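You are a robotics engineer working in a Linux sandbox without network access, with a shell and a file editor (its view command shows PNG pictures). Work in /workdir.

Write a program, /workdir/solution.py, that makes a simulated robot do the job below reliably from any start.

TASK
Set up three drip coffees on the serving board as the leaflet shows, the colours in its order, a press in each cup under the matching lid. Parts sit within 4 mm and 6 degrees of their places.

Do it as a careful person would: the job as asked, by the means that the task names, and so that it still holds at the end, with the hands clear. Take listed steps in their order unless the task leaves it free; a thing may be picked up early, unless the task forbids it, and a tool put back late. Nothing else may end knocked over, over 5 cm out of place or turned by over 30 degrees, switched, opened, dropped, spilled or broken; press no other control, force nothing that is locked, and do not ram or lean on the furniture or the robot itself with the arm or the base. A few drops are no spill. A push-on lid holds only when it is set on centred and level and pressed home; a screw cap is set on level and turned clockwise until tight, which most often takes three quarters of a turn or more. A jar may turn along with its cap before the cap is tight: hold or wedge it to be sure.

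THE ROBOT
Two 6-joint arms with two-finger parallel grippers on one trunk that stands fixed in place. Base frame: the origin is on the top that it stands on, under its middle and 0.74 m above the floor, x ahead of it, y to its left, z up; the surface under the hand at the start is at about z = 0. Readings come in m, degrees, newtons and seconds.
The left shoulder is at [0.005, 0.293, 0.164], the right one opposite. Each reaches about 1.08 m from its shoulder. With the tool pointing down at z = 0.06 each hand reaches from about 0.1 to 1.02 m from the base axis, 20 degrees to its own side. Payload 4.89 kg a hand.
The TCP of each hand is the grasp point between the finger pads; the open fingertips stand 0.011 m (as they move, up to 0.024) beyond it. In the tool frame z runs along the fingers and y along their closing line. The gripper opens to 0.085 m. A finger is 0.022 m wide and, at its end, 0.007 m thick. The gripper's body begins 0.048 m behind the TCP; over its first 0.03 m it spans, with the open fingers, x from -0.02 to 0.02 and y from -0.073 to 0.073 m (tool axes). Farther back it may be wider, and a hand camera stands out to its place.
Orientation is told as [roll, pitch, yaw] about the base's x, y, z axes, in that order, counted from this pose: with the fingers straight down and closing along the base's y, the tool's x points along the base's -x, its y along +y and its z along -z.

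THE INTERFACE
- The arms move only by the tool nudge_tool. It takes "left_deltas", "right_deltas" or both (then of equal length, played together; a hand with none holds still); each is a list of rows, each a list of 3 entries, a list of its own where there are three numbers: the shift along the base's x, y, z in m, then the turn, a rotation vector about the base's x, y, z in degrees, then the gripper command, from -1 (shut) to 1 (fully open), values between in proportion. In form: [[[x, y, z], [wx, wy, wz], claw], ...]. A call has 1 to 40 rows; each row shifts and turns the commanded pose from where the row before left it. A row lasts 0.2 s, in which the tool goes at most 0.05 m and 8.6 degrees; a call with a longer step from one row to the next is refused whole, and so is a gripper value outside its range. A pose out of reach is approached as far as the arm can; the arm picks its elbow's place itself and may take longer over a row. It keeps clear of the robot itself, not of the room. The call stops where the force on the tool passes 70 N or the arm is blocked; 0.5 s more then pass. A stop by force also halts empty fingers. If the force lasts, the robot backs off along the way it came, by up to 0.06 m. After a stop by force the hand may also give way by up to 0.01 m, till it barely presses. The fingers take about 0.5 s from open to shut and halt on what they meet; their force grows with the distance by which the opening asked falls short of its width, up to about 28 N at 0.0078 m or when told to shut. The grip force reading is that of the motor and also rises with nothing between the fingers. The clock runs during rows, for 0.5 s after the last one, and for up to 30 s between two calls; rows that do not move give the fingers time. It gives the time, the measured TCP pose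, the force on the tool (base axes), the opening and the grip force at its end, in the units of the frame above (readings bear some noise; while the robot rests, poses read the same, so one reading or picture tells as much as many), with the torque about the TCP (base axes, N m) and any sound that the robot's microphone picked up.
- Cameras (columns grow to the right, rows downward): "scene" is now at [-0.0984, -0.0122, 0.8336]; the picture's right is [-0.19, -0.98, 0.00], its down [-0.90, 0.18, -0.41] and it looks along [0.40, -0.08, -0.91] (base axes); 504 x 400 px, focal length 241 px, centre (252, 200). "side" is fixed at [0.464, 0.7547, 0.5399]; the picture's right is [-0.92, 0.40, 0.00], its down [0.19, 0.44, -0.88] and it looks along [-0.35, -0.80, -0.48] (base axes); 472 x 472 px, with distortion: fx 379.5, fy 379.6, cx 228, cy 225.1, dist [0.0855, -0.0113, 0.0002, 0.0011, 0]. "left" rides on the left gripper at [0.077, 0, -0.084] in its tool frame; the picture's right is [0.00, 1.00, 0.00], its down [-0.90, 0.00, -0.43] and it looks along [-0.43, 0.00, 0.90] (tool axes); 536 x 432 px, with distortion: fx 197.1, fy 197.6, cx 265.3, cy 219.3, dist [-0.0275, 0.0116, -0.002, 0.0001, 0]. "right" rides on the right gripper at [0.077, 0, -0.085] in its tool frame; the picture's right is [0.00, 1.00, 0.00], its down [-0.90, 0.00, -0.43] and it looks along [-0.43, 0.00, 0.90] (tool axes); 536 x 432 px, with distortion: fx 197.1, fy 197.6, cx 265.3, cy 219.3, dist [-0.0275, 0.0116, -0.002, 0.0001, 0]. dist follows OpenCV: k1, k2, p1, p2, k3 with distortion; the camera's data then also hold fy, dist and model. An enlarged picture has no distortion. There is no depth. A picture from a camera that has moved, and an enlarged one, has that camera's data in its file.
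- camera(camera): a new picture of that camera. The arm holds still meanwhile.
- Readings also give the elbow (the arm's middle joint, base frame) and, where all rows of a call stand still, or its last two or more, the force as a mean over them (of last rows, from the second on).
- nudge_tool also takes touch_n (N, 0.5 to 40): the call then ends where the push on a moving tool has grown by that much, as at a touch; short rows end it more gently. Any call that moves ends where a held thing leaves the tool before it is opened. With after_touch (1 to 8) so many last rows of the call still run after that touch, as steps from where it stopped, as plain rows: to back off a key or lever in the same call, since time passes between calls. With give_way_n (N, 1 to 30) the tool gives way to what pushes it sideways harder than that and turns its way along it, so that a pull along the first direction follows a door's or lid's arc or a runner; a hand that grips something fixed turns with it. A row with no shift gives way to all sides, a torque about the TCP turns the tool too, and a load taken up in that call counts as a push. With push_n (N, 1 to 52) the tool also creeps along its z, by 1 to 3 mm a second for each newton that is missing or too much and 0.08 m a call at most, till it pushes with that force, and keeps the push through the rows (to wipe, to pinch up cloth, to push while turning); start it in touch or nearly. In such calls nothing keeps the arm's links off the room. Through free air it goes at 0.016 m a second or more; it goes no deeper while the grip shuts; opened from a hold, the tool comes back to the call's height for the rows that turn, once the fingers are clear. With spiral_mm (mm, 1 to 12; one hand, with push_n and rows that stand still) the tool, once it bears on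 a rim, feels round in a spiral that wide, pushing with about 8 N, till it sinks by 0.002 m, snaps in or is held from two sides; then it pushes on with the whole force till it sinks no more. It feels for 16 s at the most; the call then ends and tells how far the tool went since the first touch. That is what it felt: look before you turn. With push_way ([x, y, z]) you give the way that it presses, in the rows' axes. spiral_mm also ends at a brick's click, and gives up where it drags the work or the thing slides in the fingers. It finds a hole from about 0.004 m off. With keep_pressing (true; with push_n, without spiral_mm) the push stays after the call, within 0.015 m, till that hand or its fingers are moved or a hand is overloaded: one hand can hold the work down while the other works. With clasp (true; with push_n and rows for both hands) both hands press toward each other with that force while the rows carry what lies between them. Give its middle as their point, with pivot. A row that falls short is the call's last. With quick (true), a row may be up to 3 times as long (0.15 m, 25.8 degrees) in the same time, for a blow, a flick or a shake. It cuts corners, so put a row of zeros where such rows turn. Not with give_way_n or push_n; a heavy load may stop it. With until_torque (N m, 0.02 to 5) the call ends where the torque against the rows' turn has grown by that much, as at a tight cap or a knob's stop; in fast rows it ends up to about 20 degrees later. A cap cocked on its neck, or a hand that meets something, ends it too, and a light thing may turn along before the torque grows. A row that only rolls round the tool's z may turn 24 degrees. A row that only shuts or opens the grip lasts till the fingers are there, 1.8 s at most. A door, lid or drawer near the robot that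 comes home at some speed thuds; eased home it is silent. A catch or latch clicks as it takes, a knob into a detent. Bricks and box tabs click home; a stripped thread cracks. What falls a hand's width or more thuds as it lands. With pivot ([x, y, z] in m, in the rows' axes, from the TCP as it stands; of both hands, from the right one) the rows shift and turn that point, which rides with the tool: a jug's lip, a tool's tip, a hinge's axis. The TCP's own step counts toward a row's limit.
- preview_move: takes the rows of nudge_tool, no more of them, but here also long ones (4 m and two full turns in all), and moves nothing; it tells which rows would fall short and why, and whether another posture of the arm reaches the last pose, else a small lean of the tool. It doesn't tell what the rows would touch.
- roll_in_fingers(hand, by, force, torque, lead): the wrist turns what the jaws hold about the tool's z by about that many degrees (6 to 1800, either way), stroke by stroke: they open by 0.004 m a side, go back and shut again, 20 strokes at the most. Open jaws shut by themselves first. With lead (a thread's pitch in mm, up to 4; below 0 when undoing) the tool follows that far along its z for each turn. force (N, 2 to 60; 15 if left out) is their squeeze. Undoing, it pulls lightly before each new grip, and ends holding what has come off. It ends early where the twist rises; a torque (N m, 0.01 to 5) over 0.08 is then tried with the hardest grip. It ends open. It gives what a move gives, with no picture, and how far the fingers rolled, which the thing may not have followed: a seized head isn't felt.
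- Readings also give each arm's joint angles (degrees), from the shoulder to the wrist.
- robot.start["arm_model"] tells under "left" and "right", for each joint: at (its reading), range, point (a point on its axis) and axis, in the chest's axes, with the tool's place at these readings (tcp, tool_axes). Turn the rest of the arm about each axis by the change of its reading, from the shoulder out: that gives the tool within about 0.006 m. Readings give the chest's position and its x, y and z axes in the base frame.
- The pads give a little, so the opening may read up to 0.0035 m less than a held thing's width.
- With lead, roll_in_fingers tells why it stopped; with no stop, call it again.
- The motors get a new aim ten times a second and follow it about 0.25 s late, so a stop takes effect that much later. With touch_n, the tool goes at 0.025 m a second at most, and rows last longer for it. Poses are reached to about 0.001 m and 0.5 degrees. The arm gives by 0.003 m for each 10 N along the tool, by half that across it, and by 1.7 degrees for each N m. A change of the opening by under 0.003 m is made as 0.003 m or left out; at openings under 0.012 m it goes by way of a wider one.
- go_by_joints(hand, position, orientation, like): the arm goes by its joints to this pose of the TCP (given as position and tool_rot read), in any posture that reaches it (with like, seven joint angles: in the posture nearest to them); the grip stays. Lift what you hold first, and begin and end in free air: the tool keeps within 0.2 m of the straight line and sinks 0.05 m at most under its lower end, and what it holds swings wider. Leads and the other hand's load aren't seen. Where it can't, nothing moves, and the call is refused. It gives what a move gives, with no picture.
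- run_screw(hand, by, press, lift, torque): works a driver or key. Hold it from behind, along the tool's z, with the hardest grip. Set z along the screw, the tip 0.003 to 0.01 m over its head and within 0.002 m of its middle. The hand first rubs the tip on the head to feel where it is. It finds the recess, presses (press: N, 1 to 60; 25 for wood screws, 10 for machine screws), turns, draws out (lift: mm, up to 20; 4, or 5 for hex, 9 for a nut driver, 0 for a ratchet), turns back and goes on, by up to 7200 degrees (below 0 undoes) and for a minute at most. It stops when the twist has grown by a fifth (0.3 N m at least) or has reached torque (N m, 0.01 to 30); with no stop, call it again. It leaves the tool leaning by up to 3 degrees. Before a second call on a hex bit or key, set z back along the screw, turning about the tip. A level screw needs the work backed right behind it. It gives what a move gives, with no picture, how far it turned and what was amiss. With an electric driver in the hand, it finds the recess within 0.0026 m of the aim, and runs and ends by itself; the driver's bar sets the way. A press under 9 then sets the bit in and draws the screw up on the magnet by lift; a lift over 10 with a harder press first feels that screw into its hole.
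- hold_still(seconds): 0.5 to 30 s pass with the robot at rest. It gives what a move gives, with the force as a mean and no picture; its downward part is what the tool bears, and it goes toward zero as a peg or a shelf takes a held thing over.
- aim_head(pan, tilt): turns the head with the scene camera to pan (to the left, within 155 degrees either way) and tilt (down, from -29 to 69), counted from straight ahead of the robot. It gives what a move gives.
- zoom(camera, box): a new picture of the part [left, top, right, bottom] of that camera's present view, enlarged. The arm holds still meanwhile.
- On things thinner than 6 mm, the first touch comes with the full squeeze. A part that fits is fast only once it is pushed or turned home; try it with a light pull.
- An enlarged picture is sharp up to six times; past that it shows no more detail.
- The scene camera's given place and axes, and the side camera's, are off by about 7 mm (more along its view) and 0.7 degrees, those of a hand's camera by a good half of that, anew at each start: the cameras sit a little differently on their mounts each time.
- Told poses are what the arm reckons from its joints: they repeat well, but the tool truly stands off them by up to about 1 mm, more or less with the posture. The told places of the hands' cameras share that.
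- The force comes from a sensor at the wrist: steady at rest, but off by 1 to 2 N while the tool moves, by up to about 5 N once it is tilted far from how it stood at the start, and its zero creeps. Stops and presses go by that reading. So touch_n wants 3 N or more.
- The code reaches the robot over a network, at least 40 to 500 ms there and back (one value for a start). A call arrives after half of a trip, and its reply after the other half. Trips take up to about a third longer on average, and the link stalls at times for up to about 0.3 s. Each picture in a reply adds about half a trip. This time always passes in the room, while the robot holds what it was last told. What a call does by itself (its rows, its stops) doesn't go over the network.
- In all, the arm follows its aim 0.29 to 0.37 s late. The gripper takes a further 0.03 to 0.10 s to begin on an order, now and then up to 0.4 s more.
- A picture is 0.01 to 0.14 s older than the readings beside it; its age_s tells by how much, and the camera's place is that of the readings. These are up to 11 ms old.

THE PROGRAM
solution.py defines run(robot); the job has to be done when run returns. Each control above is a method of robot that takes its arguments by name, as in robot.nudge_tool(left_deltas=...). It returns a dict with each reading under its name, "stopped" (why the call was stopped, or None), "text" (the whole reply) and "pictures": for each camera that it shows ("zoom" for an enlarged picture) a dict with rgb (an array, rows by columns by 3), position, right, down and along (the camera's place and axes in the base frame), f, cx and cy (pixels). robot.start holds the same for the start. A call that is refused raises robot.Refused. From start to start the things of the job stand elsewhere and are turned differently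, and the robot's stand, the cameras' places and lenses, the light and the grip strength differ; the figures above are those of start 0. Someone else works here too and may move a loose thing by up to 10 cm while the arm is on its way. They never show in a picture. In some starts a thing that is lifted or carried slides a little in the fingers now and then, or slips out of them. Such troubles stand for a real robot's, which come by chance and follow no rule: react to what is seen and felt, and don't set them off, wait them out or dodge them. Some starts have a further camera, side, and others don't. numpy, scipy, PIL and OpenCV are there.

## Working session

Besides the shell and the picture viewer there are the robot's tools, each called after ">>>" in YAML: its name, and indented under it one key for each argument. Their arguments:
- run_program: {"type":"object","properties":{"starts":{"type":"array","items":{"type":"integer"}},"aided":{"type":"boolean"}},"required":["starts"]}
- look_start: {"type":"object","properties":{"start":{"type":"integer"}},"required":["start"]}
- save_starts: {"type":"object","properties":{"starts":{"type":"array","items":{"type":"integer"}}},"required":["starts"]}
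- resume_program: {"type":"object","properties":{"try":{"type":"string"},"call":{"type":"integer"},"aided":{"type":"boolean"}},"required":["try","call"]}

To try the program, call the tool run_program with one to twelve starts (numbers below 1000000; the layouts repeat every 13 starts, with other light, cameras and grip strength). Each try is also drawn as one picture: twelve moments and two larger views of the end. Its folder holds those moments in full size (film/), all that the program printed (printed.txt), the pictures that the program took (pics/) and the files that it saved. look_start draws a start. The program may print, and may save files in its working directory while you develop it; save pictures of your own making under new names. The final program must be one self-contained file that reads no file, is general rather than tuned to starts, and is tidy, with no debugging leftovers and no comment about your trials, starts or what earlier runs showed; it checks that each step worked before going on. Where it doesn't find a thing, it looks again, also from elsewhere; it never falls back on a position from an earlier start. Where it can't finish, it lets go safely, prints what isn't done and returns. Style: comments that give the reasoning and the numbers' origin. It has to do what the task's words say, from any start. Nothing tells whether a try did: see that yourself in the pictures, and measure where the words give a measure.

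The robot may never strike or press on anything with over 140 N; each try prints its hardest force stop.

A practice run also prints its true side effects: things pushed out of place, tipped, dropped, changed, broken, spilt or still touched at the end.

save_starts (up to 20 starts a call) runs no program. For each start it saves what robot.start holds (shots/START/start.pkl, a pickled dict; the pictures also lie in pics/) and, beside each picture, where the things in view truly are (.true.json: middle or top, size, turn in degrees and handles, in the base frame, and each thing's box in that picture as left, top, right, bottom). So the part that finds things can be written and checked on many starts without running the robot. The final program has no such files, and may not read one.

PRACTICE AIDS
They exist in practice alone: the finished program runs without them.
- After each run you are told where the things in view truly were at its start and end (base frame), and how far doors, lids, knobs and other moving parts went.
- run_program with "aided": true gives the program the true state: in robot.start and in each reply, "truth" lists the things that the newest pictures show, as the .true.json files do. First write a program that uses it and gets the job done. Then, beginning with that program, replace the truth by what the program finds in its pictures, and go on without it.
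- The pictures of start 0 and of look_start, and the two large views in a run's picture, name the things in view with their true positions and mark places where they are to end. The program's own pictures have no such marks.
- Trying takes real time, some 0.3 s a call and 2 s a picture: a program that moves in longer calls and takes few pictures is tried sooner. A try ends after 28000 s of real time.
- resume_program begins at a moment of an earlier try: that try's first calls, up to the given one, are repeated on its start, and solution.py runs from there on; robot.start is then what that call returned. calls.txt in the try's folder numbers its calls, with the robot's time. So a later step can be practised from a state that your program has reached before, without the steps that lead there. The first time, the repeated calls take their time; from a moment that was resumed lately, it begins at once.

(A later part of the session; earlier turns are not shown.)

>>> run_program:
  starts: [1,2,3,4,5,6,7,8,9,10,11,12]
  aided: true

```text
start 1: the program ran to its end; ended at 491 s after 314 calls; force stops 0; side effects: none; picture: runs/011_start1/film.png
truly, at the start (base frame, m): serving board middle [0.15, 0.077, 0.01], turned 94.0 degrees; coffee glass middle [0.298, 0.325, 0.039], turned -6.0 degrees; gold phin cup middle [0.416, 0.367, 0.032], turned 37.0 degrees; phin press middle [0.163, -0.344, 0.023], turned -100.0 degrees; gold phin lid middle [0.053, -0.189, 0.019], turned 90.0 degrees; coffee glass middle [0.189, 0.353, 0.039], turned 135.0 degrees; black phin cup middle [0.394, 0.523, 0.032], turned 0.0 degrees; phin press middle [0.309, -0.233, 0.023], turned -67.0 degrees; black phin lid middle [0.457, -0.175, 0.019], turned -53.0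 degrees; coffee glass middle [0.26, 0.52, 0.039], turned 47.0 degrees; red phin cup middle [0.307, 0.175, 0.032], turned -151.0 degrees; phin press middle [0.388, -0.276, 0.023], turned 80.0 degrees; red phin lid middle [0.318, -0.43, 0.019], turned -10.0 degrees; sugar pot middle [0.306, -0.07, 0.031], turned -39.0 degrees; leaflet middle [0.62, 0.087, 0.133], turned -90.0 degrees
truly, at the end (base frame, m): serving board middle [0.15, 0.077, 0.01], turned 94.0 degrees; coffee glass middle [0.158, -0.052, 0.047], turned -76.0 degrees; gold phin cup middle [0.152, 0.041, 0.111], turned -23.0 degrees; phin press middle [0.158, -0.052, 0.127], turned -39.0 degrees; gold phin lid middle [0.152, 0.041, 0.155], turned 100.0 degrees; coffee glass middle [0.152, 0.041, 0.047], turned 53.0 degrees; black phin cup middle [0.146, 0.134, 0.111], turned -6.0 degrees; phin press middle [0.153, 0.041, 0.127], turned -21.0 degrees; black phin lid middle [0.147, 0.134, 0.155], turned -53.0 degrees; coffee glass middle [0.146, 0.134, 0.047], turned -27.0 degrees; red phin cup middle [0.158, -0.051, 0.111], turned 179.0 degrees; phin press middle [0.147, 0.133, 0.127], turned 120.0 degrees; red phin lid middle [0.158, -0.051, 0.155], turned 70.0 degrees; sugar pot middle [0.14, 0.22, 0.039], turned -28.0 degrees; burner ear middle [0.241, -0.926, 0.05], turned 90.0 degrees; burner ear middle [0.239, -1.004, 0.05], turned -90.0 degrees
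real 508

start 2: the program ran to its end; ended at 174 s after 106 calls; force stops 0; side effects: none; picture: runs/011_start2/film.png
truly, at the start (base frame, m): serving board middle [0.255, 0.088, 0.01], turned -87.0 degrees; coffee glass middle [0.474, 0.396, 0.039], turned -120.0 degrees; gold phin cup middle [0.445, 0.261, 0.032], turned 134.0 degrees; phin press middle [0.107, 0.124, 0.023], turned -161.0 degrees; gold phin lid middle [0.305, -0.18, 0.019], turned 33.0 degrees; coffee glass middle [0.17, 0.573, 0.039], turned 176.0 degrees; black phin cup middle [0.26, 0.448, 0.032], turned -23.0 degrees; phin press middle [0.488, -0.329, 0.023], turned 74.0 degrees; black phin lid middle [0.135, -0.2, 0.019], turned -93.0 degrees; coffee glass middle [0.101, 0.262, 0.039], turned 163.0 degrees; red phin cup middle [0.456, 0.054, 0.032], turned -62.0 degrees; phin press middle [0.178, -0.355, 0.023], turned -162.0 degrees; red phin lid middle [0.439, -0.103, 0.019], turned 120.0 degrees; sugar pot middle [0.357, 0.034, 0.031], turned 92.0 degrees; leaflet middle [0.648, -0.007, 0.133], turned -86.0 degrees
truly, at the end (base frame, m): serving board middle [0.255, 0.088, 0.01], turned -87.0 degrees; coffee glass middle [0.248, 0.218, 0.047], turned -142.0 degrees; gold phin cup middle [0.445, 0.261, 0.032], turned 134.0 degrees; phin press middle [0.107, 0.124, 0.023], turned -161.0 degrees; gold phin lid middle [0.305, -0.18, 0.019], turned 33.0 degrees; coffee glass middle [0.253, 0.124, 0.047], turned 116.0 degrees; black phin cup middle [0.26, 0.448, 0.032], turned -23.0 degrees; phin press middle [0.488, -0.329, 0.023], turned 74.0 degrees; black phin lid middle [0.135, -0.2, 0.019], turned -93.0 degrees; coffee glass middle [0.056,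 0.255, 0.028], turned 117.0 degrees; red phin cup middle [0.456, 0.054, 0.032], turned -62.0 degrees; phin press middle [0.178, -0.355, 0.023], turned -162.0 degrees; red phin lid middle [0.439, -0.103, 0.019], turned 120.0 degrees; sugar pot middle [0.357, 0.034, 0.031], turned 92.0 degrees; burner ear middle [0.241, -0.926, 0.05], turned 90.0 degrees; burner ear middle [0.239, -1.004, 0.05], turned -90.0 degrees
SETBACK glass moved at near
SETBACK glass width
SETBACK glass moved at hover
SETBACK glass width
real 159

start 3: the program ran to its end; ended at 498 s after 333 calls; force stops 0; side effects: none; picture: runs/011_start3/film.png
truly, at the start (base frame, m): serving board middle [0.252, -0.149, 0.01], turned -94.0 degrees; coffee glass middle [0.209, 0.093, 0.039], turned -89.0 degrees; gold phin cup middle [0.315, 0.103, 0.032], turned -75.0 degrees; phin press middle [0.291, -0.406, 0.023], turned 91.0 degrees; gold phin lid middle [0.004, -0.221, 0.019], turned -110.0 degrees; coffee glass middle [0.176, 0.257, 0.039], turned 91.0 degrees; black phin cup middle [0.463, 0.275, 0.032], turned 96.0 degrees; phin press middle [0.111, -0.236, 0.023], turned -40.0 degrees; black phin lid middle [0.466, -0.408, 0.019], turned -22.0 degrees; coffee glass middle [0.311, 0.379, 0.039], turned -173.0 degrees; red phin cup middle [0.423, -0.034, 0.032], turned 23.0 degrees; phin press middle [0.179, -0.492, 0.023], turned 160.0 degrees; red phin lid middle [0.254, -0.593, 0.019], turned -15.0 degrees; sugar pot middle [0.426, -0.26, 0.031], turned 56.0 degrees; leaflet middle [0.64, -0.088, 0.133], turned -89.0 degrees
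truly, at the end (base frame, m): serving board middle [0.252, -0.149, 0.01], turned -94.0 degrees; coffee glass middle [0.261, -0.019, 0.047], turned -89.0 degrees; gold phin cup middle [0.255, -0.114, 0.111], turned -86.0 degrees; phin press middle [0.261, -0.019, 0.127], turned 165.0 degrees; gold phin lid middle [0.254, -0.113, 0.155], turned -89.0 degrees; coffee glass middle [0.254, -0.113, 0.047], turned 94.0 degrees; black phin cup middle [0.249, -0.207, 0.111], turned 45.0 degrees; phin press middle [0.254, -0.113, 0.127], turned -30.0 degrees; black phin lid middle [0.248, -0.206, 0.155], turned 8.0 degrees; coffee glass middle [0.248, -0.207, 0.047], turned 105.0 degrees; red phin cup middle [0.262, -0.019, 0.111], turned 22.0 degrees; phin press middle [0.249, -0.206, 0.127], turned -140.0 degrees; red phin lid middle [0.262, -0.019, 0.155], turned 90.0 degrees; sugar pot middle [0.243, -0.291, 0.039], turned 5.0 degrees
SETBACK press moved at near
SETBACK pot the right hand did not get where it was sent
real 504

start 4: the program ran to its end; ended at 383 s after 278 calls; force stops 0; side effects: none; picture: runs/011_start4/film.png
truly, at the start (base frame, m): serving board middle [0.15, 0.106, 0.01], turned 80.0 degrees; coffee glass middle [0.304, 0.306, 0.039], turned 106.0 degrees; gold phin cup middle [0.435, 0.27, 0.032], turned 83.0 degrees; phin press middle [0.45, -0.071, 0.023], turned 58.0 degrees; gold phin lid middle [0.37, -0.319, 0.019], turned 179.0 degrees; coffee glass middle [0.271, 0.465, 0.039], turned 179.0 degrees; black phin cup middle [0.396, 0.55, 0.032], turned 107.0 degrees; phin press middle [0.376, -0.16, 0.023], turned 131.0 degrees; black phin lid middle [0.162, -0.349, 0.019], turned -87.0 degrees; coffee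 glass middle [0.461, 0.375, 0.039], turned 73.0 degrees; red phin cup middle [0.425, 0.071, 0.032], turned -94.0 degrees; phin press middle [0.241, -0.151, 0.023], turned 79.0 degrees; red phin lid middle [0.197, -0.246, 0.019], turned -148.0 degrees; sugar pot middle [0.28, 0.162, 0.031], turned 108.0 degrees; leaflet middle [0.655, 0.057, 0.133], turned -93.0 degrees
truly, at the end (base frame, m): serving board middle [0.15, 0.106, 0.01], turned 80.0 degrees; coffee glass middle [0.128, -0.022, 0.047], turned 56.0 degrees; gold phin cup middle [0.145, 0.07, 0.111], turned 42.0 degrees; phin press middle [0.128, -0.021, 0.127], turned 38.0 degrees; gold phin lid middle [0.145, 0.071, 0.155], turned 178.0 degrees; coffee glass middle [0.144, 0.07, 0.047], turned 113.0 degrees; black phin cup middle [0.161, 0.164, 0.111], turned 91.0 degrees; phin press middle [0.144, 0.07, 0.127], turned 131.0 degrees; black phin lid middle [0.16, 0.163, 0.155], turned -86.0 degrees; coffee glass middle [0.16, 0.163, 0.047], turned 23.0 degrees; red phin cup middle [0.128, -0.022, 0.111], turned -124.0 degrees; phin press middle [0.161, 0.164, 0.127], turned 99.0 degrees; red phin lid middle [0.128, -0.022, 0.155], turned -147.0 degrees; sugar pot middle [0.175, 0.246, 0.039], turned 88.0 degrees; burner ear middle [0.24, -0.926, 0.05], turned 90.0 degrees; burner ear middle [0.239, -1.004, 0.05], turned -90.0 degrees
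real 421

start 5: the program ran to its end; ended at 451 s after 298 calls; force stops 0; side effects: none; picture: runs/011_start5/film.png
truly, at the start (base frame, m): serving board middle [0.239, 0.088, 0.01], turned -89.0 degrees; coffee glass middle [0.383, 0.433, 0.039], turned 177.0 degrees; gold phin cup middle [0.363, 0.317, 0.032], turned 152.0 degrees; phin press middle [0.116, -0.005, 0.023], turned 116.0 degrees; gold phin lid middle [0.361, -0.075, 0.019], turned -23.0 degrees; coffee glass middle [0.04, 0.169, 0.039], turned 99.0 degrees; black phin cup middle [0.45, 0.551, 0.032], turned 20.0 degrees; phin press middle [0.233, -0.219, 0.023], turned -59.0 degrees; black phin lid middle [0.357, -0.192, 0.019], turned 80.0 degrees; coffee glass middle [0.246, 0.362, 0.039], turned -89.0 degrees; red phin cup middle [0.422, 0.159, 0.032], turned 147.0 degrees; phin press middle [0.162, -0.34, 0.023], turned -179.0 degrees; red phin lid middle [0.124, -0.098, 0.019], turned 86.0 degrees; sugar pot middle [0.401, 0.028, 0.031], turned 5.0 degrees; leaflet middle [0.646, 0.078, 0.133], turned -86.0 degrees
truly, at the end (base frame, m): serving board middle [0.239, 0.088, 0.01], turned -89.0 degrees; coffee glass middle [0.236, 0.218, 0.047], turned 137.0 degrees; gold phin cup middle [0.239, 0.124, 0.111], turned 122.0 degrees; phin press middle [0.237, 0.218, 0.127], turned 136.0 degrees; gold phin lid middle [0.238, 0.125, 0.155], turned -22.0 degrees; coffee glass middle [0.239, 0.124, 0.047], turned 119.0 degrees; black phin cup middle [0.239, 0.031, 0.111], turned -50.0 degrees; phin press middle [0.239, 0.124, 0.127], turned -39.0 degrees; black phin lid middle [0.239, 0.031, 0.155], turned 80.0 degrees; coffee glass middle [0.239, 0.031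, 0.047], turned -99.0 degrees; red phin cup middle [0.237, 0.219, 0.111], turned -172.0 degrees; phin press middle [0.239, 0.031, 0.127], turned 180.0 degrees; red phin lid middle [0.238, 0.218, 0.155], turned 137.0 degrees; sugar pot middle [0.241, -0.054, 0.039], turned 5.0 degrees; burner ear middle [0.24, -0.926, 0.05], turned 90.0 degrees; burner ear middle [0.239, -1.004, 0.05], turned -90.0 degrees
real 470

start 6: the program crashed; ended at 10 s after 4 calls; force stops 0; side effects: phin glass2 is still touched; picture: runs/011_start6/film.png
truly, at the start (base frame, m): serving board middle [0.286, 0.026, 0.01], turned -94.0 degrees; coffee glass middle [0.441, 0.322, 0.039], turned 2.0 degrees; gold phin cup middle [0.411, 0.205, 0.032], turned 172.0 degrees; phin press middle [0.328, -0.227, 0.023], turned -146.0 degrees; gold phin lid middle [0.137, -0.011, 0.019], turned 50.0 degrees; coffee glass middle [0.151, 0.122, 0.039], turned -63.0 degrees; black phin cup middle [0.296, 0.4, 0.032], turned -150.0 degrees; phin press middle [0.276, -0.366, 0.023], turned -149.0 degrees; black phin lid middle [0.427, -0.24, 0.019], turned 116.0 degrees; coffee glass middle [0.161, 0.287, 0.039], turned 135.0 degrees; red phin cup middle [0.426, 0.092, 0.032], turned 87.0 degrees; phin press middle [0.324, -0.528, 0.023], turned 72.0 degrees; red phin lid middle [0.384, -0.418, 0.019], turned 53.0 degrees; sugar pot middle [0.465, -0.09, 0.031], turned -125.0 degrees; leaflet middle [0.642, 0.027, 0.133], turned -91.0 degrees
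truly, at the end (base frame, m): serving board middle [0.286, 0.026, 0.01], turned -94.0 degrees; coffee glass middle [0.441, 0.322, 0.039], turned 2.0 degrees; gold phin cup middle [0.411, 0.205, 0.032], turned 172.0 degrees; phin press middle [0.328, -0.227, 0.023], turned -146.0 degrees; gold phin lid middle [0.137, -0.011, 0.019], turned 50.0 degrees; coffee glass middle [0.151, 0.122, 0.039], turned -63.0 degrees; black phin cup middle [0.296, 0.4, 0.032], turned -150.0 degrees; phin press middle [0.276, -0.366, 0.023], turned -149.0 degrees; black phin lid middle [0.427, -0.24, 0.019], turned 116.0 degrees; coffee glass middle [0.233, 0.355, 0.045], turned 151.0 degrees; red phin cup middle [0.426, 0.092, 0.032], turned 87.0 degrees; phin press middle [0.324, -0.528, 0.023], turned 72.0 degrees; red phin lid middle [0.384, -0.418, 0.019], turned 53.0 degrees; sugar pot middle [0.465, -0.09, 0.031], turned -125.0 degrees; leaflet middle [0.642, 0.027, 0.133], turned -91.0 degrees
real 8
Traceback (most recent call last):
  File "solution.py", line 703, in run
    try: Job(r).run()
         ~~~~~~~~~~^^
  File "solution.py", line 677, in run
    s.calibrated=set(); s.survey(); parks={h:PARK_HEADINGS for h in SIDES}; bad=0
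                        ~~~~~~~~^^
  File "solution.py", line 618, in survey
    for side in SIDES: s.park(side,120.0)
                       ~~~~~~^^^^^^^^^^^^
  File "solution.py", line 582, in park
    t,a=s.planner.parked(side,heading); s.travel(h,t[0],a[0]); h.parked_at=heading
                                        ~~~~~~~~^^^^^^^^^^^^^
  File "solution.py", line 578, in travel
    h.follow(legs)
    ~~~~~~~~^^^^^^
  File "solution.py", line 516, in follow
    raise Setback(f"the {self.side} hand was stopped: {stopped}")
<run_path>.Setback: the left hand was stopped: stopped in row 19 (left hand): the arm was blocked (upper arm on something outside); the commanded pose is now the measured one

start 7: the program ran to its end; ended at 400 s after 285 calls; force stops 0; side effects: none; picture: runs/011_start7/film.png
truly, at the start (base frame, m): serving board middle [0.2, 0.004, 0.01], turned 99.0 degrees; coffee glass middle [0.0, 0.164, 0.039], turned -37.0 degrees; gold phin cup middle [0.5, 0.138, 0.032], turned -87.0 degrees; phin press middle [0.326, -0.308, 0.023], turned 148.0 degrees; gold phin lid middle [0.19, -0.519, 0.019], turned 65.0 degrees; coffee glass middle [0.477, 0.4, 0.039], turned 51.0 degrees; black phin cup middle [0.304, 0.333, 0.032], turned -63.0 degrees; phin press middle [0.327, -0.467, 0.023], turned 132.0 degrees; black phin lid middle [0.049, -0.192, 0.019], turned -47.0 degrees; coffee glass middle [0.337, 0.191, 0.039], turned 132.0 degrees; red phin cup middle [0.48, -0.004, 0.032], turned 32.0 degrees; phin press middle [0.23, -0.34, 0.023], turned -10.0 degrees; red phin lid middle [0.362, -0.2, 0.019], turned -1.0 degrees; sugar pot middle [0.468, -0.242, 0.031], turned 46.0 degrees; leaflet middle [0.667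, -0.076, 0.133], turned -90.0 degrees
truly, at the end (base frame, m): serving board middle [0.2, 0.004, 0.01], turned 99.0 degrees; gold phin cup middle [0.205, -0.031, 0.111], turned -118.0 degrees; phin press middle [0.221, -0.126, 0.127], turned 148.0 degrees; gold phin lid middle [0.205, -0.031, 0.155], turned 116.0 degrees; coffee glass middle [0.205, -0.031, 0.047], turned -6.0 degrees; black phin cup middle [0.191, 0.06, 0.111], turned -39.0 degrees; phin press middle [0.205, -0.031, 0.127], turned -139.0 degrees; black phin lid middle [0.191, 0.061, 0.155], turned -28.0 degrees; coffee glass middle [0.191, 0.061, 0.047], turned 102.0 degrees; red phin cup middle [0.221, -0.126, 0.111], turned 15.0 degrees; phin press middle [0.191, 0.061, 0.127], turned 0.0 degrees; red phin lid middle [0.221, -0.127, 0.155], turned -1.0 degrees; sugar pot middle [0.178, 0.145, 0.039], turned 136.0 degrees
real 417

start 8: the program ran to its end; ended at 415 s after 303 calls; force stops 0; side effects: none; picture: runs/011_start8/film.png
truly, at the start (base frame, m): serving board middle [0.262, -0.103, 0.01], turned -91.0 degrees; coffee glass middle [0.49, 0.273, 0.039], turned -114.0 degrees; gold phin cup middle [0.289, 0.39, 0.032], turned 45.0 degrees; phin press middle [0.133, -0.267, 0.023], turned -1.0 degrees; gold phin lid middle [0.168, -0.518, 0.019], turned 125.0 degrees; coffee glass middle [0.15, 0.326, 0.039], turned -119.0 degrees; black phin cup middle [0.109, 0.115, 0.032], turned -13.0 degrees; phin press middle [0.203, -0.416, 0.023], turned 158.0 degrees; black phin lid middle [0.383, -0.065, 0.019], turned 20.0 degrees; coffee glass middle [0.415, 0.091, 0.039], turned -81.0 degrees; red phin cup middle [0.109, -0.074, 0.032], turned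 171.0 degrees; phin press middle [0.42, -0.271, 0.023], turned -62.0 degrees; red phin lid middle [0.367, -0.539, 0.019], turned -166.0 degrees; sugar pot middle [0.416, -0.15, 0.031], turned 175.0 degrees; leaflet middle [0.623, -0.001, 0.133], turned -84.0 degrees; burner ear middle [0.241, -1.126, 0.05], turned 90.0 degrees
truly, at the end (base frame, m): serving board middle [0.262, -0.103, 0.01], turned -91.0 degrees; coffee glass middle [0.264, 0.027, 0.047], turned -145.0 degrees; gold phin cup middle [0.263, -0.066, 0.111], turned -24.0 degrees; phin press middle [0.264, 0.028, 0.127], turned 21.0 degrees; gold phin lid middle [0.263, -0.066, 0.155], turned 175.0 degrees; coffee glass middle [0.263, -0.066, 0.047], turned -139.0 degrees; black phin cup middle [0.261, -0.162, 0.111], turned -13.0 degrees; phin press middle [0.264, -0.066, 0.127], turned -143.0 degrees; black phin lid middle [0.261, -0.161, 0.155], turned 11.0 degrees; coffee glass middle [0.261, -0.161, 0.047], turned -101.0 degrees; red phin cup middle [0.264, 0.027, 0.111], turned -148.0 degrees; phin press middle [0.262, -0.161, 0.127], turned -52.0 degrees; red phin lid middle [0.263, 0.026, 0.155], turned -76.0 degrees; sugar pot middle [0.26, -0.246, 0.039], turned 95.0 degrees
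real 450

start 9: the program ran to its end; ended at 466 s after 286 calls; force stops 0; side effects: none; picture: runs/011_start9/film.png
truly, at the start (base frame, m): serving board middle [0.265, 0.102, 0.01], turned -87.0 degrees; coffee glass middle [0.184, 0.518, 0.039], turned 135.0 degrees; gold phin cup middle [0.289, 0.397, 0.032], turned -166.0 degrees; phin press middle [0.426, 0.073, 0.023], turned -130.0 degrees; gold phin lid middle [0.37, -0.184, 0.019], turned -170.0 degrees; coffee glass middle [0.445, 0.435, 0.039], turned -6.0 degrees; black phin cup middle [0.476, 0.53, 0.032], turned -4.0 degrees; phin press middle [0.212, -0.179, 0.023], turned -101.0 degrees; black phin lid middle [0.337, -0.279, 0.019], turned 111.0 degrees; coffee glass middle [0.056, 0.234, 0.039], turned 127.0 degrees; red phin cup middle [0.447, 0.289, 0.032], turned 41.0 degrees; phin press middle [0.159, -0.266, 0.023], turned 130.0 degrees; red phin lid middle [0.068, -0.101, 0.019], turned 125.0 degrees; sugar pot middle [0.081, 0.129, 0.031], turned -55.0 degrees; leaflet middle [0.643, 0.024, 0.133], turned -84.0 degrees
truly, at the end (base frame, m): serving board middle [0.265, 0.102, 0.01], turned -87.0 degrees; coffee glass middle [0.259, 0.232, 0.047], turned 135.0 degrees; gold phin cup middle [0.263, 0.138, 0.111], turned -115.0 degrees; phin press middle [0.26, 0.232, 0.127], turned -130.0 degrees; gold phin lid middle [0.264, 0.138, 0.155], turned -161.0 degrees; coffee glass middle [0.263, 0.138, 0.047], turned -56.0 degrees; black phin cup middle [0.268, 0.044, 0.111], turned -74.0 degrees; phin press middle [0.264, 0.137, 0.127], turned -82.0 degrees; black phin lid middle [0.268, 0.043, 0.155], turned 112.0 degrees; coffee glass middle [0.268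, 0.044, 0.047], turned 107.0 degrees; red phin cup middle [0.259, 0.232, 0.111], turned 82.0 degrees; phin press middle [0.268, 0.044, 0.127], turned 149.0 degrees; red phin lid middle [0.259, 0.232, 0.155], turned 105.0 degrees; sugar pot middle [0.273, -0.04, 0.039], turned -55.0 degrees; burner ear middle [0.241, -0.926, 0.05], turned 90.0 degrees; burner ear middle [0.239, -1.004, 0.05], turned -90.0 degrees
real 479

start 10: the program ran to its end; ended at 464 s after 291 calls; force stops 0; side effects: none; picture: runs/011_start10/film.png
truly, at the start (base frame, m): serving board middle [0.287, -0.025, 0.01], turned -99.0 degrees; coffee glass middle [0.202, 0.275, 0.039], turned -135.0 degrees; gold phin cup middle [0.143, 0.081, 0.032], turned 97.0 degrees; phin press middle [0.048, -0.104, 0.023], turned 118.0 degrees; gold phin lid middle [0.468, -0.06, 0.019], turned 107.0 degrees; coffee glass middle [0.222, 0.411, 0.039], turned 81.0 degrees; black phin cup middle [0.343, 0.264, 0.032], turned 44.0 degrees; phin press middle [0.421, -0.459, 0.023], turned 170.0 degrees; black phin lid middle [0.384, -0.305, 0.019], turned -39.0 degrees; coffee glass middle [0.486, 0.395, 0.039], turned -57.0 degrees; red phin cup middle [0.44, 0.119, 0.032], turned -28.0 degrees; phin press middle [0.06, -0.266, 0.023], turned -33.0 degrees; red phin lid middle [0.197, -0.474, 0.019], turned 162.0 degrees; sugar pot middle [0.424, -0.177, 0.031], turned 153.0 degrees; leaflet middle [0.649, 0.021, 0.133], turned -93.0 degrees
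truly, at the end (base frame, m): serving board middle [0.287, -0.025, 0.01], turned -99.0 degrees; coffee glass middle [0.307, 0.103, 0.047], turned -124.0 degrees; gold phin cup middle [0.292, 0.01, 0.111], turned 97.0 degrees; phin press middle [0.307, 0.104, 0.127], turned 118.0 degrees; gold phin lid middle [0.293, 0.01, 0.155], turned 107.0 degrees; coffee glass middle [0.292, 0.01, 0.047], turned 44.0 degrees; black phin cup middle [0.278, -0.082, 0.111], turned 3.0 degrees; phin press middle [0.293, 0.01, 0.127], turned -129.0 degrees; black phin lid middle [0.278, -0.082, 0.155], turned -39.0 degrees; coffee glass middle [0.278, -0.082, 0.047], turned -117.0 degrees; red phin cup middle [0.307, 0.103, 0.111], turned 11.0 degrees; phin press middle [0.278, -0.082, 0.127], turned -33.0 degrees; red phin lid middle [0.308, 0.103, 0.155], turned 172.0 degrees; sugar pot middle [0.266, -0.166, 0.039], turned 81.0 degrees; burner ear middle [0.24, -1.026, 0.05], turned 90.0 degrees
real 468

start 11: the program ran to its end; ended at 394 s after 287 calls; force stops 0; side effects: none; picture: runs/011_start11/film.png
truly, at the start (base frame, m): serving board middle [0.25, 0.1, 0.01], turned -90.0 degrees; coffee glass middle [0.151, 0.535, 0.039], turned 145.0 degrees; gold phin cup middle [0.422, 0.258, 0.032], turned -88.0 degrees; phin press middle [0.063, -0.101, 0.023], turned 97.0 degrees; gold phin lid middle [0.232, -0.253, 0.019], turned -127.0 degrees; coffee glass middle [0.177, 0.367, 0.039], turned -154.0 degrees; black phin cup middle [0.357, 0.543, 0.032], turned 76.0 degrees; phin press middle [0.445, -0.028, 0.023], turned -99.0 degrees; black phin lid middle [0.347, -0.27, 0.019], turned 55.0 degrees; coffee glass middle [0.468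, 0.412, 0.039], turned 18.0 degrees; red phin cup middle [0.413, 0.103, 0.032], turned 158.0 degrees; phin press middle [0.406, -0.118, 0.023], turned 27.0 degrees; red phin lid middle [0.059, -0.228, 0.019], turned 123.0 degrees; sugar pot middle [0.081, 0.13, 0.031], turned -13.0 degrees; leaflet middle [0.645, 0.148, 0.133], turned -93.0 degrees
truly, at the end (base frame, m): serving board middle [0.25, 0.1, 0.01], turned -90.0 degrees; coffee glass middle [0.249, 0.23, 0.047], turned 109.0 degrees; gold phin cup middle [0.249, 0.135, 0.111], turned -105.0 degrees; phin press middle [0.249, 0.23, 0.127], turned 68.0 degrees; gold phin lid middle [0.248, 0.136, 0.155], turned -107.0 degrees; coffee glass middle [0.249, 0.136, 0.047], turned -149.0 degrees; black phin cup middle [0.249, 0.042, 0.111], turned -4.0 degrees; phin press middle [0.249, 0.137, 0.127], turned -88.0 degrees; black phin lid middle [0.248, 0.041, 0.155], turned 55.0 degrees; coffee glass middle [0.249, 0.042, 0.047], turned -32.0 degrees; red phin cup middle [0.249, 0.229, 0.111], turned -152.0 degrees; phin press middle [0.249, 0.042, 0.127], turned 47.0 degrees; red phin lid middle [0.249, 0.229, 0.155], turned 173.0 degrees; sugar pot middle [0.25, -0.043, 0.039], turned -12.0 degrees; burner ear middle [0.24, -0.926, 0.05], turned 90.0 degrees; burner ear middle [0.239, -1.004, 0.05], turned -90.0 degrees
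real 420

start 12: the program ran to its end; ended at 504 s after 294 calls; force stops 0; side effects: none; picture: runs/011_start12/film.png
truly, at the start (base frame, m): serving board middle [0.242, 0.101, 0.01], turned -91.0 degrees; coffee glass middle [0.109, 0.148, 0.039], turned 144.0 degrees; gold phin cup middle [0.409, 0.033, 0.032], turned 104.0 degrees; phin press middle [0.502, -0.017, 0.023], turned -99.0 degrees; gold phin lid middle [0.326, -0.22, 0.019], turned -82.0 degrees; coffee glass middle [0.294, 0.493, 0.039], turned 168.0 degrees; black phin cup middle [0.504, 0.47, 0.032], turned -63.0 degrees; phin press middle [0.149, -0.244, 0.023], turned -66.0 degrees; black phin lid middle [0.402, -0.089, 0.019], turned 91.0 degrees; coffee glass middle [0.287, 0.403, 0.039], turned -25.0 degrees; red phin cup middle [0.428, 0.183, 0.032], turned -157.0 degrees; phin press middle [0.223, -0.371, 0.023], turned -142.0 degrees; red phin lid middle [0.444, -0.377, 0.019], turned 62.0 degrees; sugar pot middle [0.41, -0.244, 0.031], turned -95.0 degrees; leaflet middle [0.657, 0.086, 0.133], turned -88.0 degrees
truly, at the end (base frame, m): serving board middle [0.242, 0.101, 0.01], turned -91.0 degrees; coffee glass middle [0.245, 0.231, 0.047], turned 175.0 degrees; gold phin cup middle [0.245, 0.136, 0.111], turned 106.0 degrees; phin press middle [0.246, 0.231, 0.127], turned -90.0 degrees; gold phin lid middle [0.244, 0.135, 0.155], turned -74.0 degrees; coffee glass middle [0.243, 0.136, 0.047], turned 92.0 degrees; black phin cup middle [0.243, 0.043, 0.111], turned -122.0 degrees; phin press middle [0.245, 0.136, 0.127], turned -35.0 degrees; black phin lid middle [0.243, 0.043, 0.155], turned 91.0 degrees; coffee glass middle [0.242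, 0.043, 0.047], turned -45.0 degrees; red phin cup middle [0.246, 0.231, 0.111], turned -116.0 degrees; phin press middle [0.244, 0.043, 0.127], turned 179.0 degrees; red phin lid middle [0.245, 0.231, 0.155], turned 102.0 degrees; sugar pot middle [0.24, -0.042, 0.039], turned -159.0 degrees; burner ear middle [0.24, -0.926, 0.05], turned 90.0 degrees; burner ear middle [0.239, -1.004, 0.05], turned -90.0 degrees
SETBACK gold cup moved at near
real 517
```

```bash
cd /workdir; for s in 2 3 12; do echo "== $s"; grep -v -E 'placed|after|in hand' $(find runs/011_start$s -name log.txt) | grep -B2 -A1 -E 'MOVED|SETB|PREV' | cut -c1-260; done; grep -H -E 'PREV|calib|MOVED' runs/011*/log.txt runs/011*/*/log.txt 2>/dev/null| cut -c1-250 | grep -v -E 'start(2|3|12)/'; echo; for s in 1 3 4 5 7 8 9 10 11 12; do python3 - $(find runs/011_start$s -name log.txt) <<'E'
import sys,re,numpy as np
name=None
for l in open(sys.argv[1]):
    if not l.startswith(' '): name=l[:22]
    m=re.search(r'array\(\[(.*)\]\), (\d+)',l)
    if m:
        e=np.array([float(x) for x in m.group(1).split(',')])
        if np.abs(e).max()>1.9 or int(m.group(2))>1: print(sys.argv[1][5:16],name,l.strip())
E
done
```

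```text
== 2
calib the left hand was stopped: stopped in row 24 (left hand): the arm was blocked (upper arm on something outside); the commanded pose is now the measured one
calib the left hand was stopped: stopped in row 4 (left hand): the arm was blocked (upper arm on something outside); the commanded pose is now the measured one
MOVED glass [0.101 0.262] [0.028 0.263] call 22 {'name': 'coffee glass', 'centre': [0.028, 0.263, 0.029], 'size': [0.059, 0.059, 0.078], 'yaw': 92.0, 'tilt': 87, 'foot_top_z': [-0.009, 0.066]}
MOVED glass [0.474 0.396] [0.415 0.365] call 27 {'name': 'coffee glass', 'centre': [0.415, 0.365, 0.039], 'size': [0.059, 0.059, 0.078], 'yaw': -121.0, 'tilt': 0, 'foot_top_z': [0.0, 0.078]}
SETBACK moved at near
glass [0.415 0.365] -> 0 [0.2482 0.2178 0.008 ] left park 120.0 lean 0.0 10.0 -10.0 0.1 call 27
--
glass [0.028 0.263] -> 2 [0.258  0.0301 0.008 ] right park 120.0 lean 0.0 50.0 50.0 1.2 call 67
  grasp 0.0 [-2.9  2.5 25.2] [-0.0009  0.0035  0.0128]
SETBACK width
glass [0.028 0.263] -> 2 [0.258  0.0301 0.008 ] right park 120.0 lean 0.0 50.0 50.0 0.7 call 87
MOVED glass [0.028 0.263] [0.043 0.259] call 90 {'name': 'coffee glass', 'centre': [0.043, 0.259, 0.028], 'size': [0.059, 0.059, 0.078], 'yaw': 95.0, 'tilt': 88, 'foot_top_z': [-0.01, 0.065]}
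SETBACK moved at hover
glass [0.043 0.259] -> 2 [0.258  0.0301 0.008 ] right park 150.0 lean 0.0 50.0 50.0 0.4 call 90
  grasp 0.0 [-5.8  4.5 26. ] [-0.0018  0.0036  0.0132]
SETBACK width
== 3
  grasp 0.0119 [0.1 1.4 0.3] [ 0.0007 -0.0001 -0.0002]
press [ 0.111 -0.236] -> 1 [ 0.2545 -0.1131  0.104 ] left park 150.0 lean 0.0 -70.0 -60.0 0.9 call 178
MOVED press [ 0.111 -0.236] [ 0.091 -0.188] call 186 {'name': 'phin press', 'centre': [0.091, -0.188, 0.023], 'size': [0.051, 0.051, 0.046], 'yaw': -40.0, 'tilt': 0, 'foot_top_z': [0.0, 0.046]}
SETBACK moved at near
press [ 0.091 -0.188] -> 1 [ 0.2545 -0.1131  0.104 ] left park 120.0 lean 0.0 -70.0 -60.0 0.1 call 186
--
pot [ 0.426 -0.26 ] -> 3 [ 0.242  -0.2917  0.008 ] right park 120.0 lean 0.0 0.0 -50.0 3.1 call 314
  grasp 0.0516 [-0.9  0.6  0.5] [-0.0002 -0.0001  0.0006]
SETBACK the right hand did not get where it was sent
== 12
  grasp 0.0582 [0.1 1.3 1. ] [-0.0003 -0.0003  0.0005]
gold cup [0.409 0.033] -> 1 [0.2426 0.137  0.079 ] left park 120.0 lean 0.0 -30.0 -30.0 0.0 call 83
MOVED gold cup [0.409 0.033] [0.476 0.085] call 88 {'name': 'gold phin cup', 'centre': [0.476, 0.085, 0.032], 'size': [0.08, 0.08, 0.064], 'yaw': 106.0, 'tilt': 0, 'foot_top_z': [0.0, 0.064]}
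SETBACK moved at near
gold cup [0.476 0.085] -> 1 [0.2426 0.137  0.079 ] left park 120.0 lean 0.0 -30.0 -30.0 0.0 call 88
runs/011_start1/log.txt:MOVED glass [0.189 0.353] [0.214 0.498] call 8 {'name': 'coffee glass', 'centre': [0.214, 0.498, 0.039], 'size': [0.059, 0.059, 0.078], 'yaw': 122.0, 'tilt': 0, 'foot_top_z': [0.0, 0.078]}
runs/011_start10/log.txt:MOVED glass [0.222 0.411] [0.214 0.521] call 8 {'name': 'coffee glass', 'centre': [0.214, 0.521, 0.046], 'size': [0.059, 0.059, 0.078], 'yaw': 87.0, 'tilt': 26, 'foot_top_z': [-0.005, 0.096]}
runs/011_start10/log.txt:MOVED glass [0.214 0.521] [0.242 0.521] call 18 {'name': 'coffee glass', 'centre': [0.242, 0.521, 0.039], 'size': [0.059, 0.059, 0.078], 'yaw': 114.0, 'tilt': 0, 'foot_top_z': [0.0, 0.078]}
runs/011_start11/log.txt:MOVED glass [0.151 0.535] [0.138 0.554] call 8 {'name': 'coffee glass', 'centre': [0.138, 0.554, 0.039], 'size': [0.059, 0.059, 0.078], 'yaw': 149.0, 'tilt': 0, 'foot_top_z': [0.0, 0.078]}
runs/011_start11/log.txt:MOVED glass [0.177 0.367] [0.174 0.51 ] call 8 {'name': 'coffee glass', 'centre': [0.174, 0.51, 0.039], 'size': [0.059, 0.059, 0.078], 'yaw': -116.0, 'tilt': 0, 'foot_top_z': [0.0, 0.078]}
runs/011_start8/log.txt:MOVED glass [0.15  0.326] [0.192 0.511] call 8 {'name': 'coffee glass', 'centre': [0.192, 0.511, 0.039], 'size': [0.059, 0.059, 0.078], 'yaw': -93.0, 'tilt': 0, 'foot_top_z': [0.0, 0.078]}
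runs/011_start8/log.txt:MOVED glass [0.192 0.511] [0.183 0.524] call 18 {'name': 'coffee glass', 'centre': [0.183, 0.524, 0.039], 'size': [0.059, 0.059, 0.078], 'yaw': -79.0, 'tilt': 0, 'foot_top_z': [0.0, 0.078]}

011_start1/ black cup [0.394 0.523 look in hand err (array([-1.1, -1.6, -5.6]), 0) w 0.0577
011_start1/ black cup [0.394 0.523 held in hand err (array([-1.3, -0.6, -6.1]), 0) w 0.0577
011_start3/ glass [0.311 0.379] -> look in hand err (array([ 0.2,  0.5, -2.8]), 0) w 0.0564
011_start3/ glass [0.311 0.379] -> held in hand err (array([ 0.2, -0.3, -2.8]), 0) w 0.0564
011_start3/ black cup [0.463 0.275 held in hand err (array([-0.8,  0.5, -7.2]), 1) w 0.0575
011_start4/ black lid [ 0.162 -0.3 look in hand err (array([ 0.6,  0.6, -0.9]), 4) w 0.0139
011_start4/ black lid [ 0.162 -0.3 held in hand err (array([ 0.7,  0.5, -0.5]), 4) w 0.0139
011_start12 glass [0.109 0.148] -> look in hand err (array([ 0. ,  0.8, -4.8]), 0) w 0.0563
011_start12 glass [0.109 0.148] -> held in hand err (array([ 0.5,  0.1, -5.5]), 0) w 0.0563
011_start12 press [ 0.149 -0.244]  after (array([2., 0., 0.]), 0)
```

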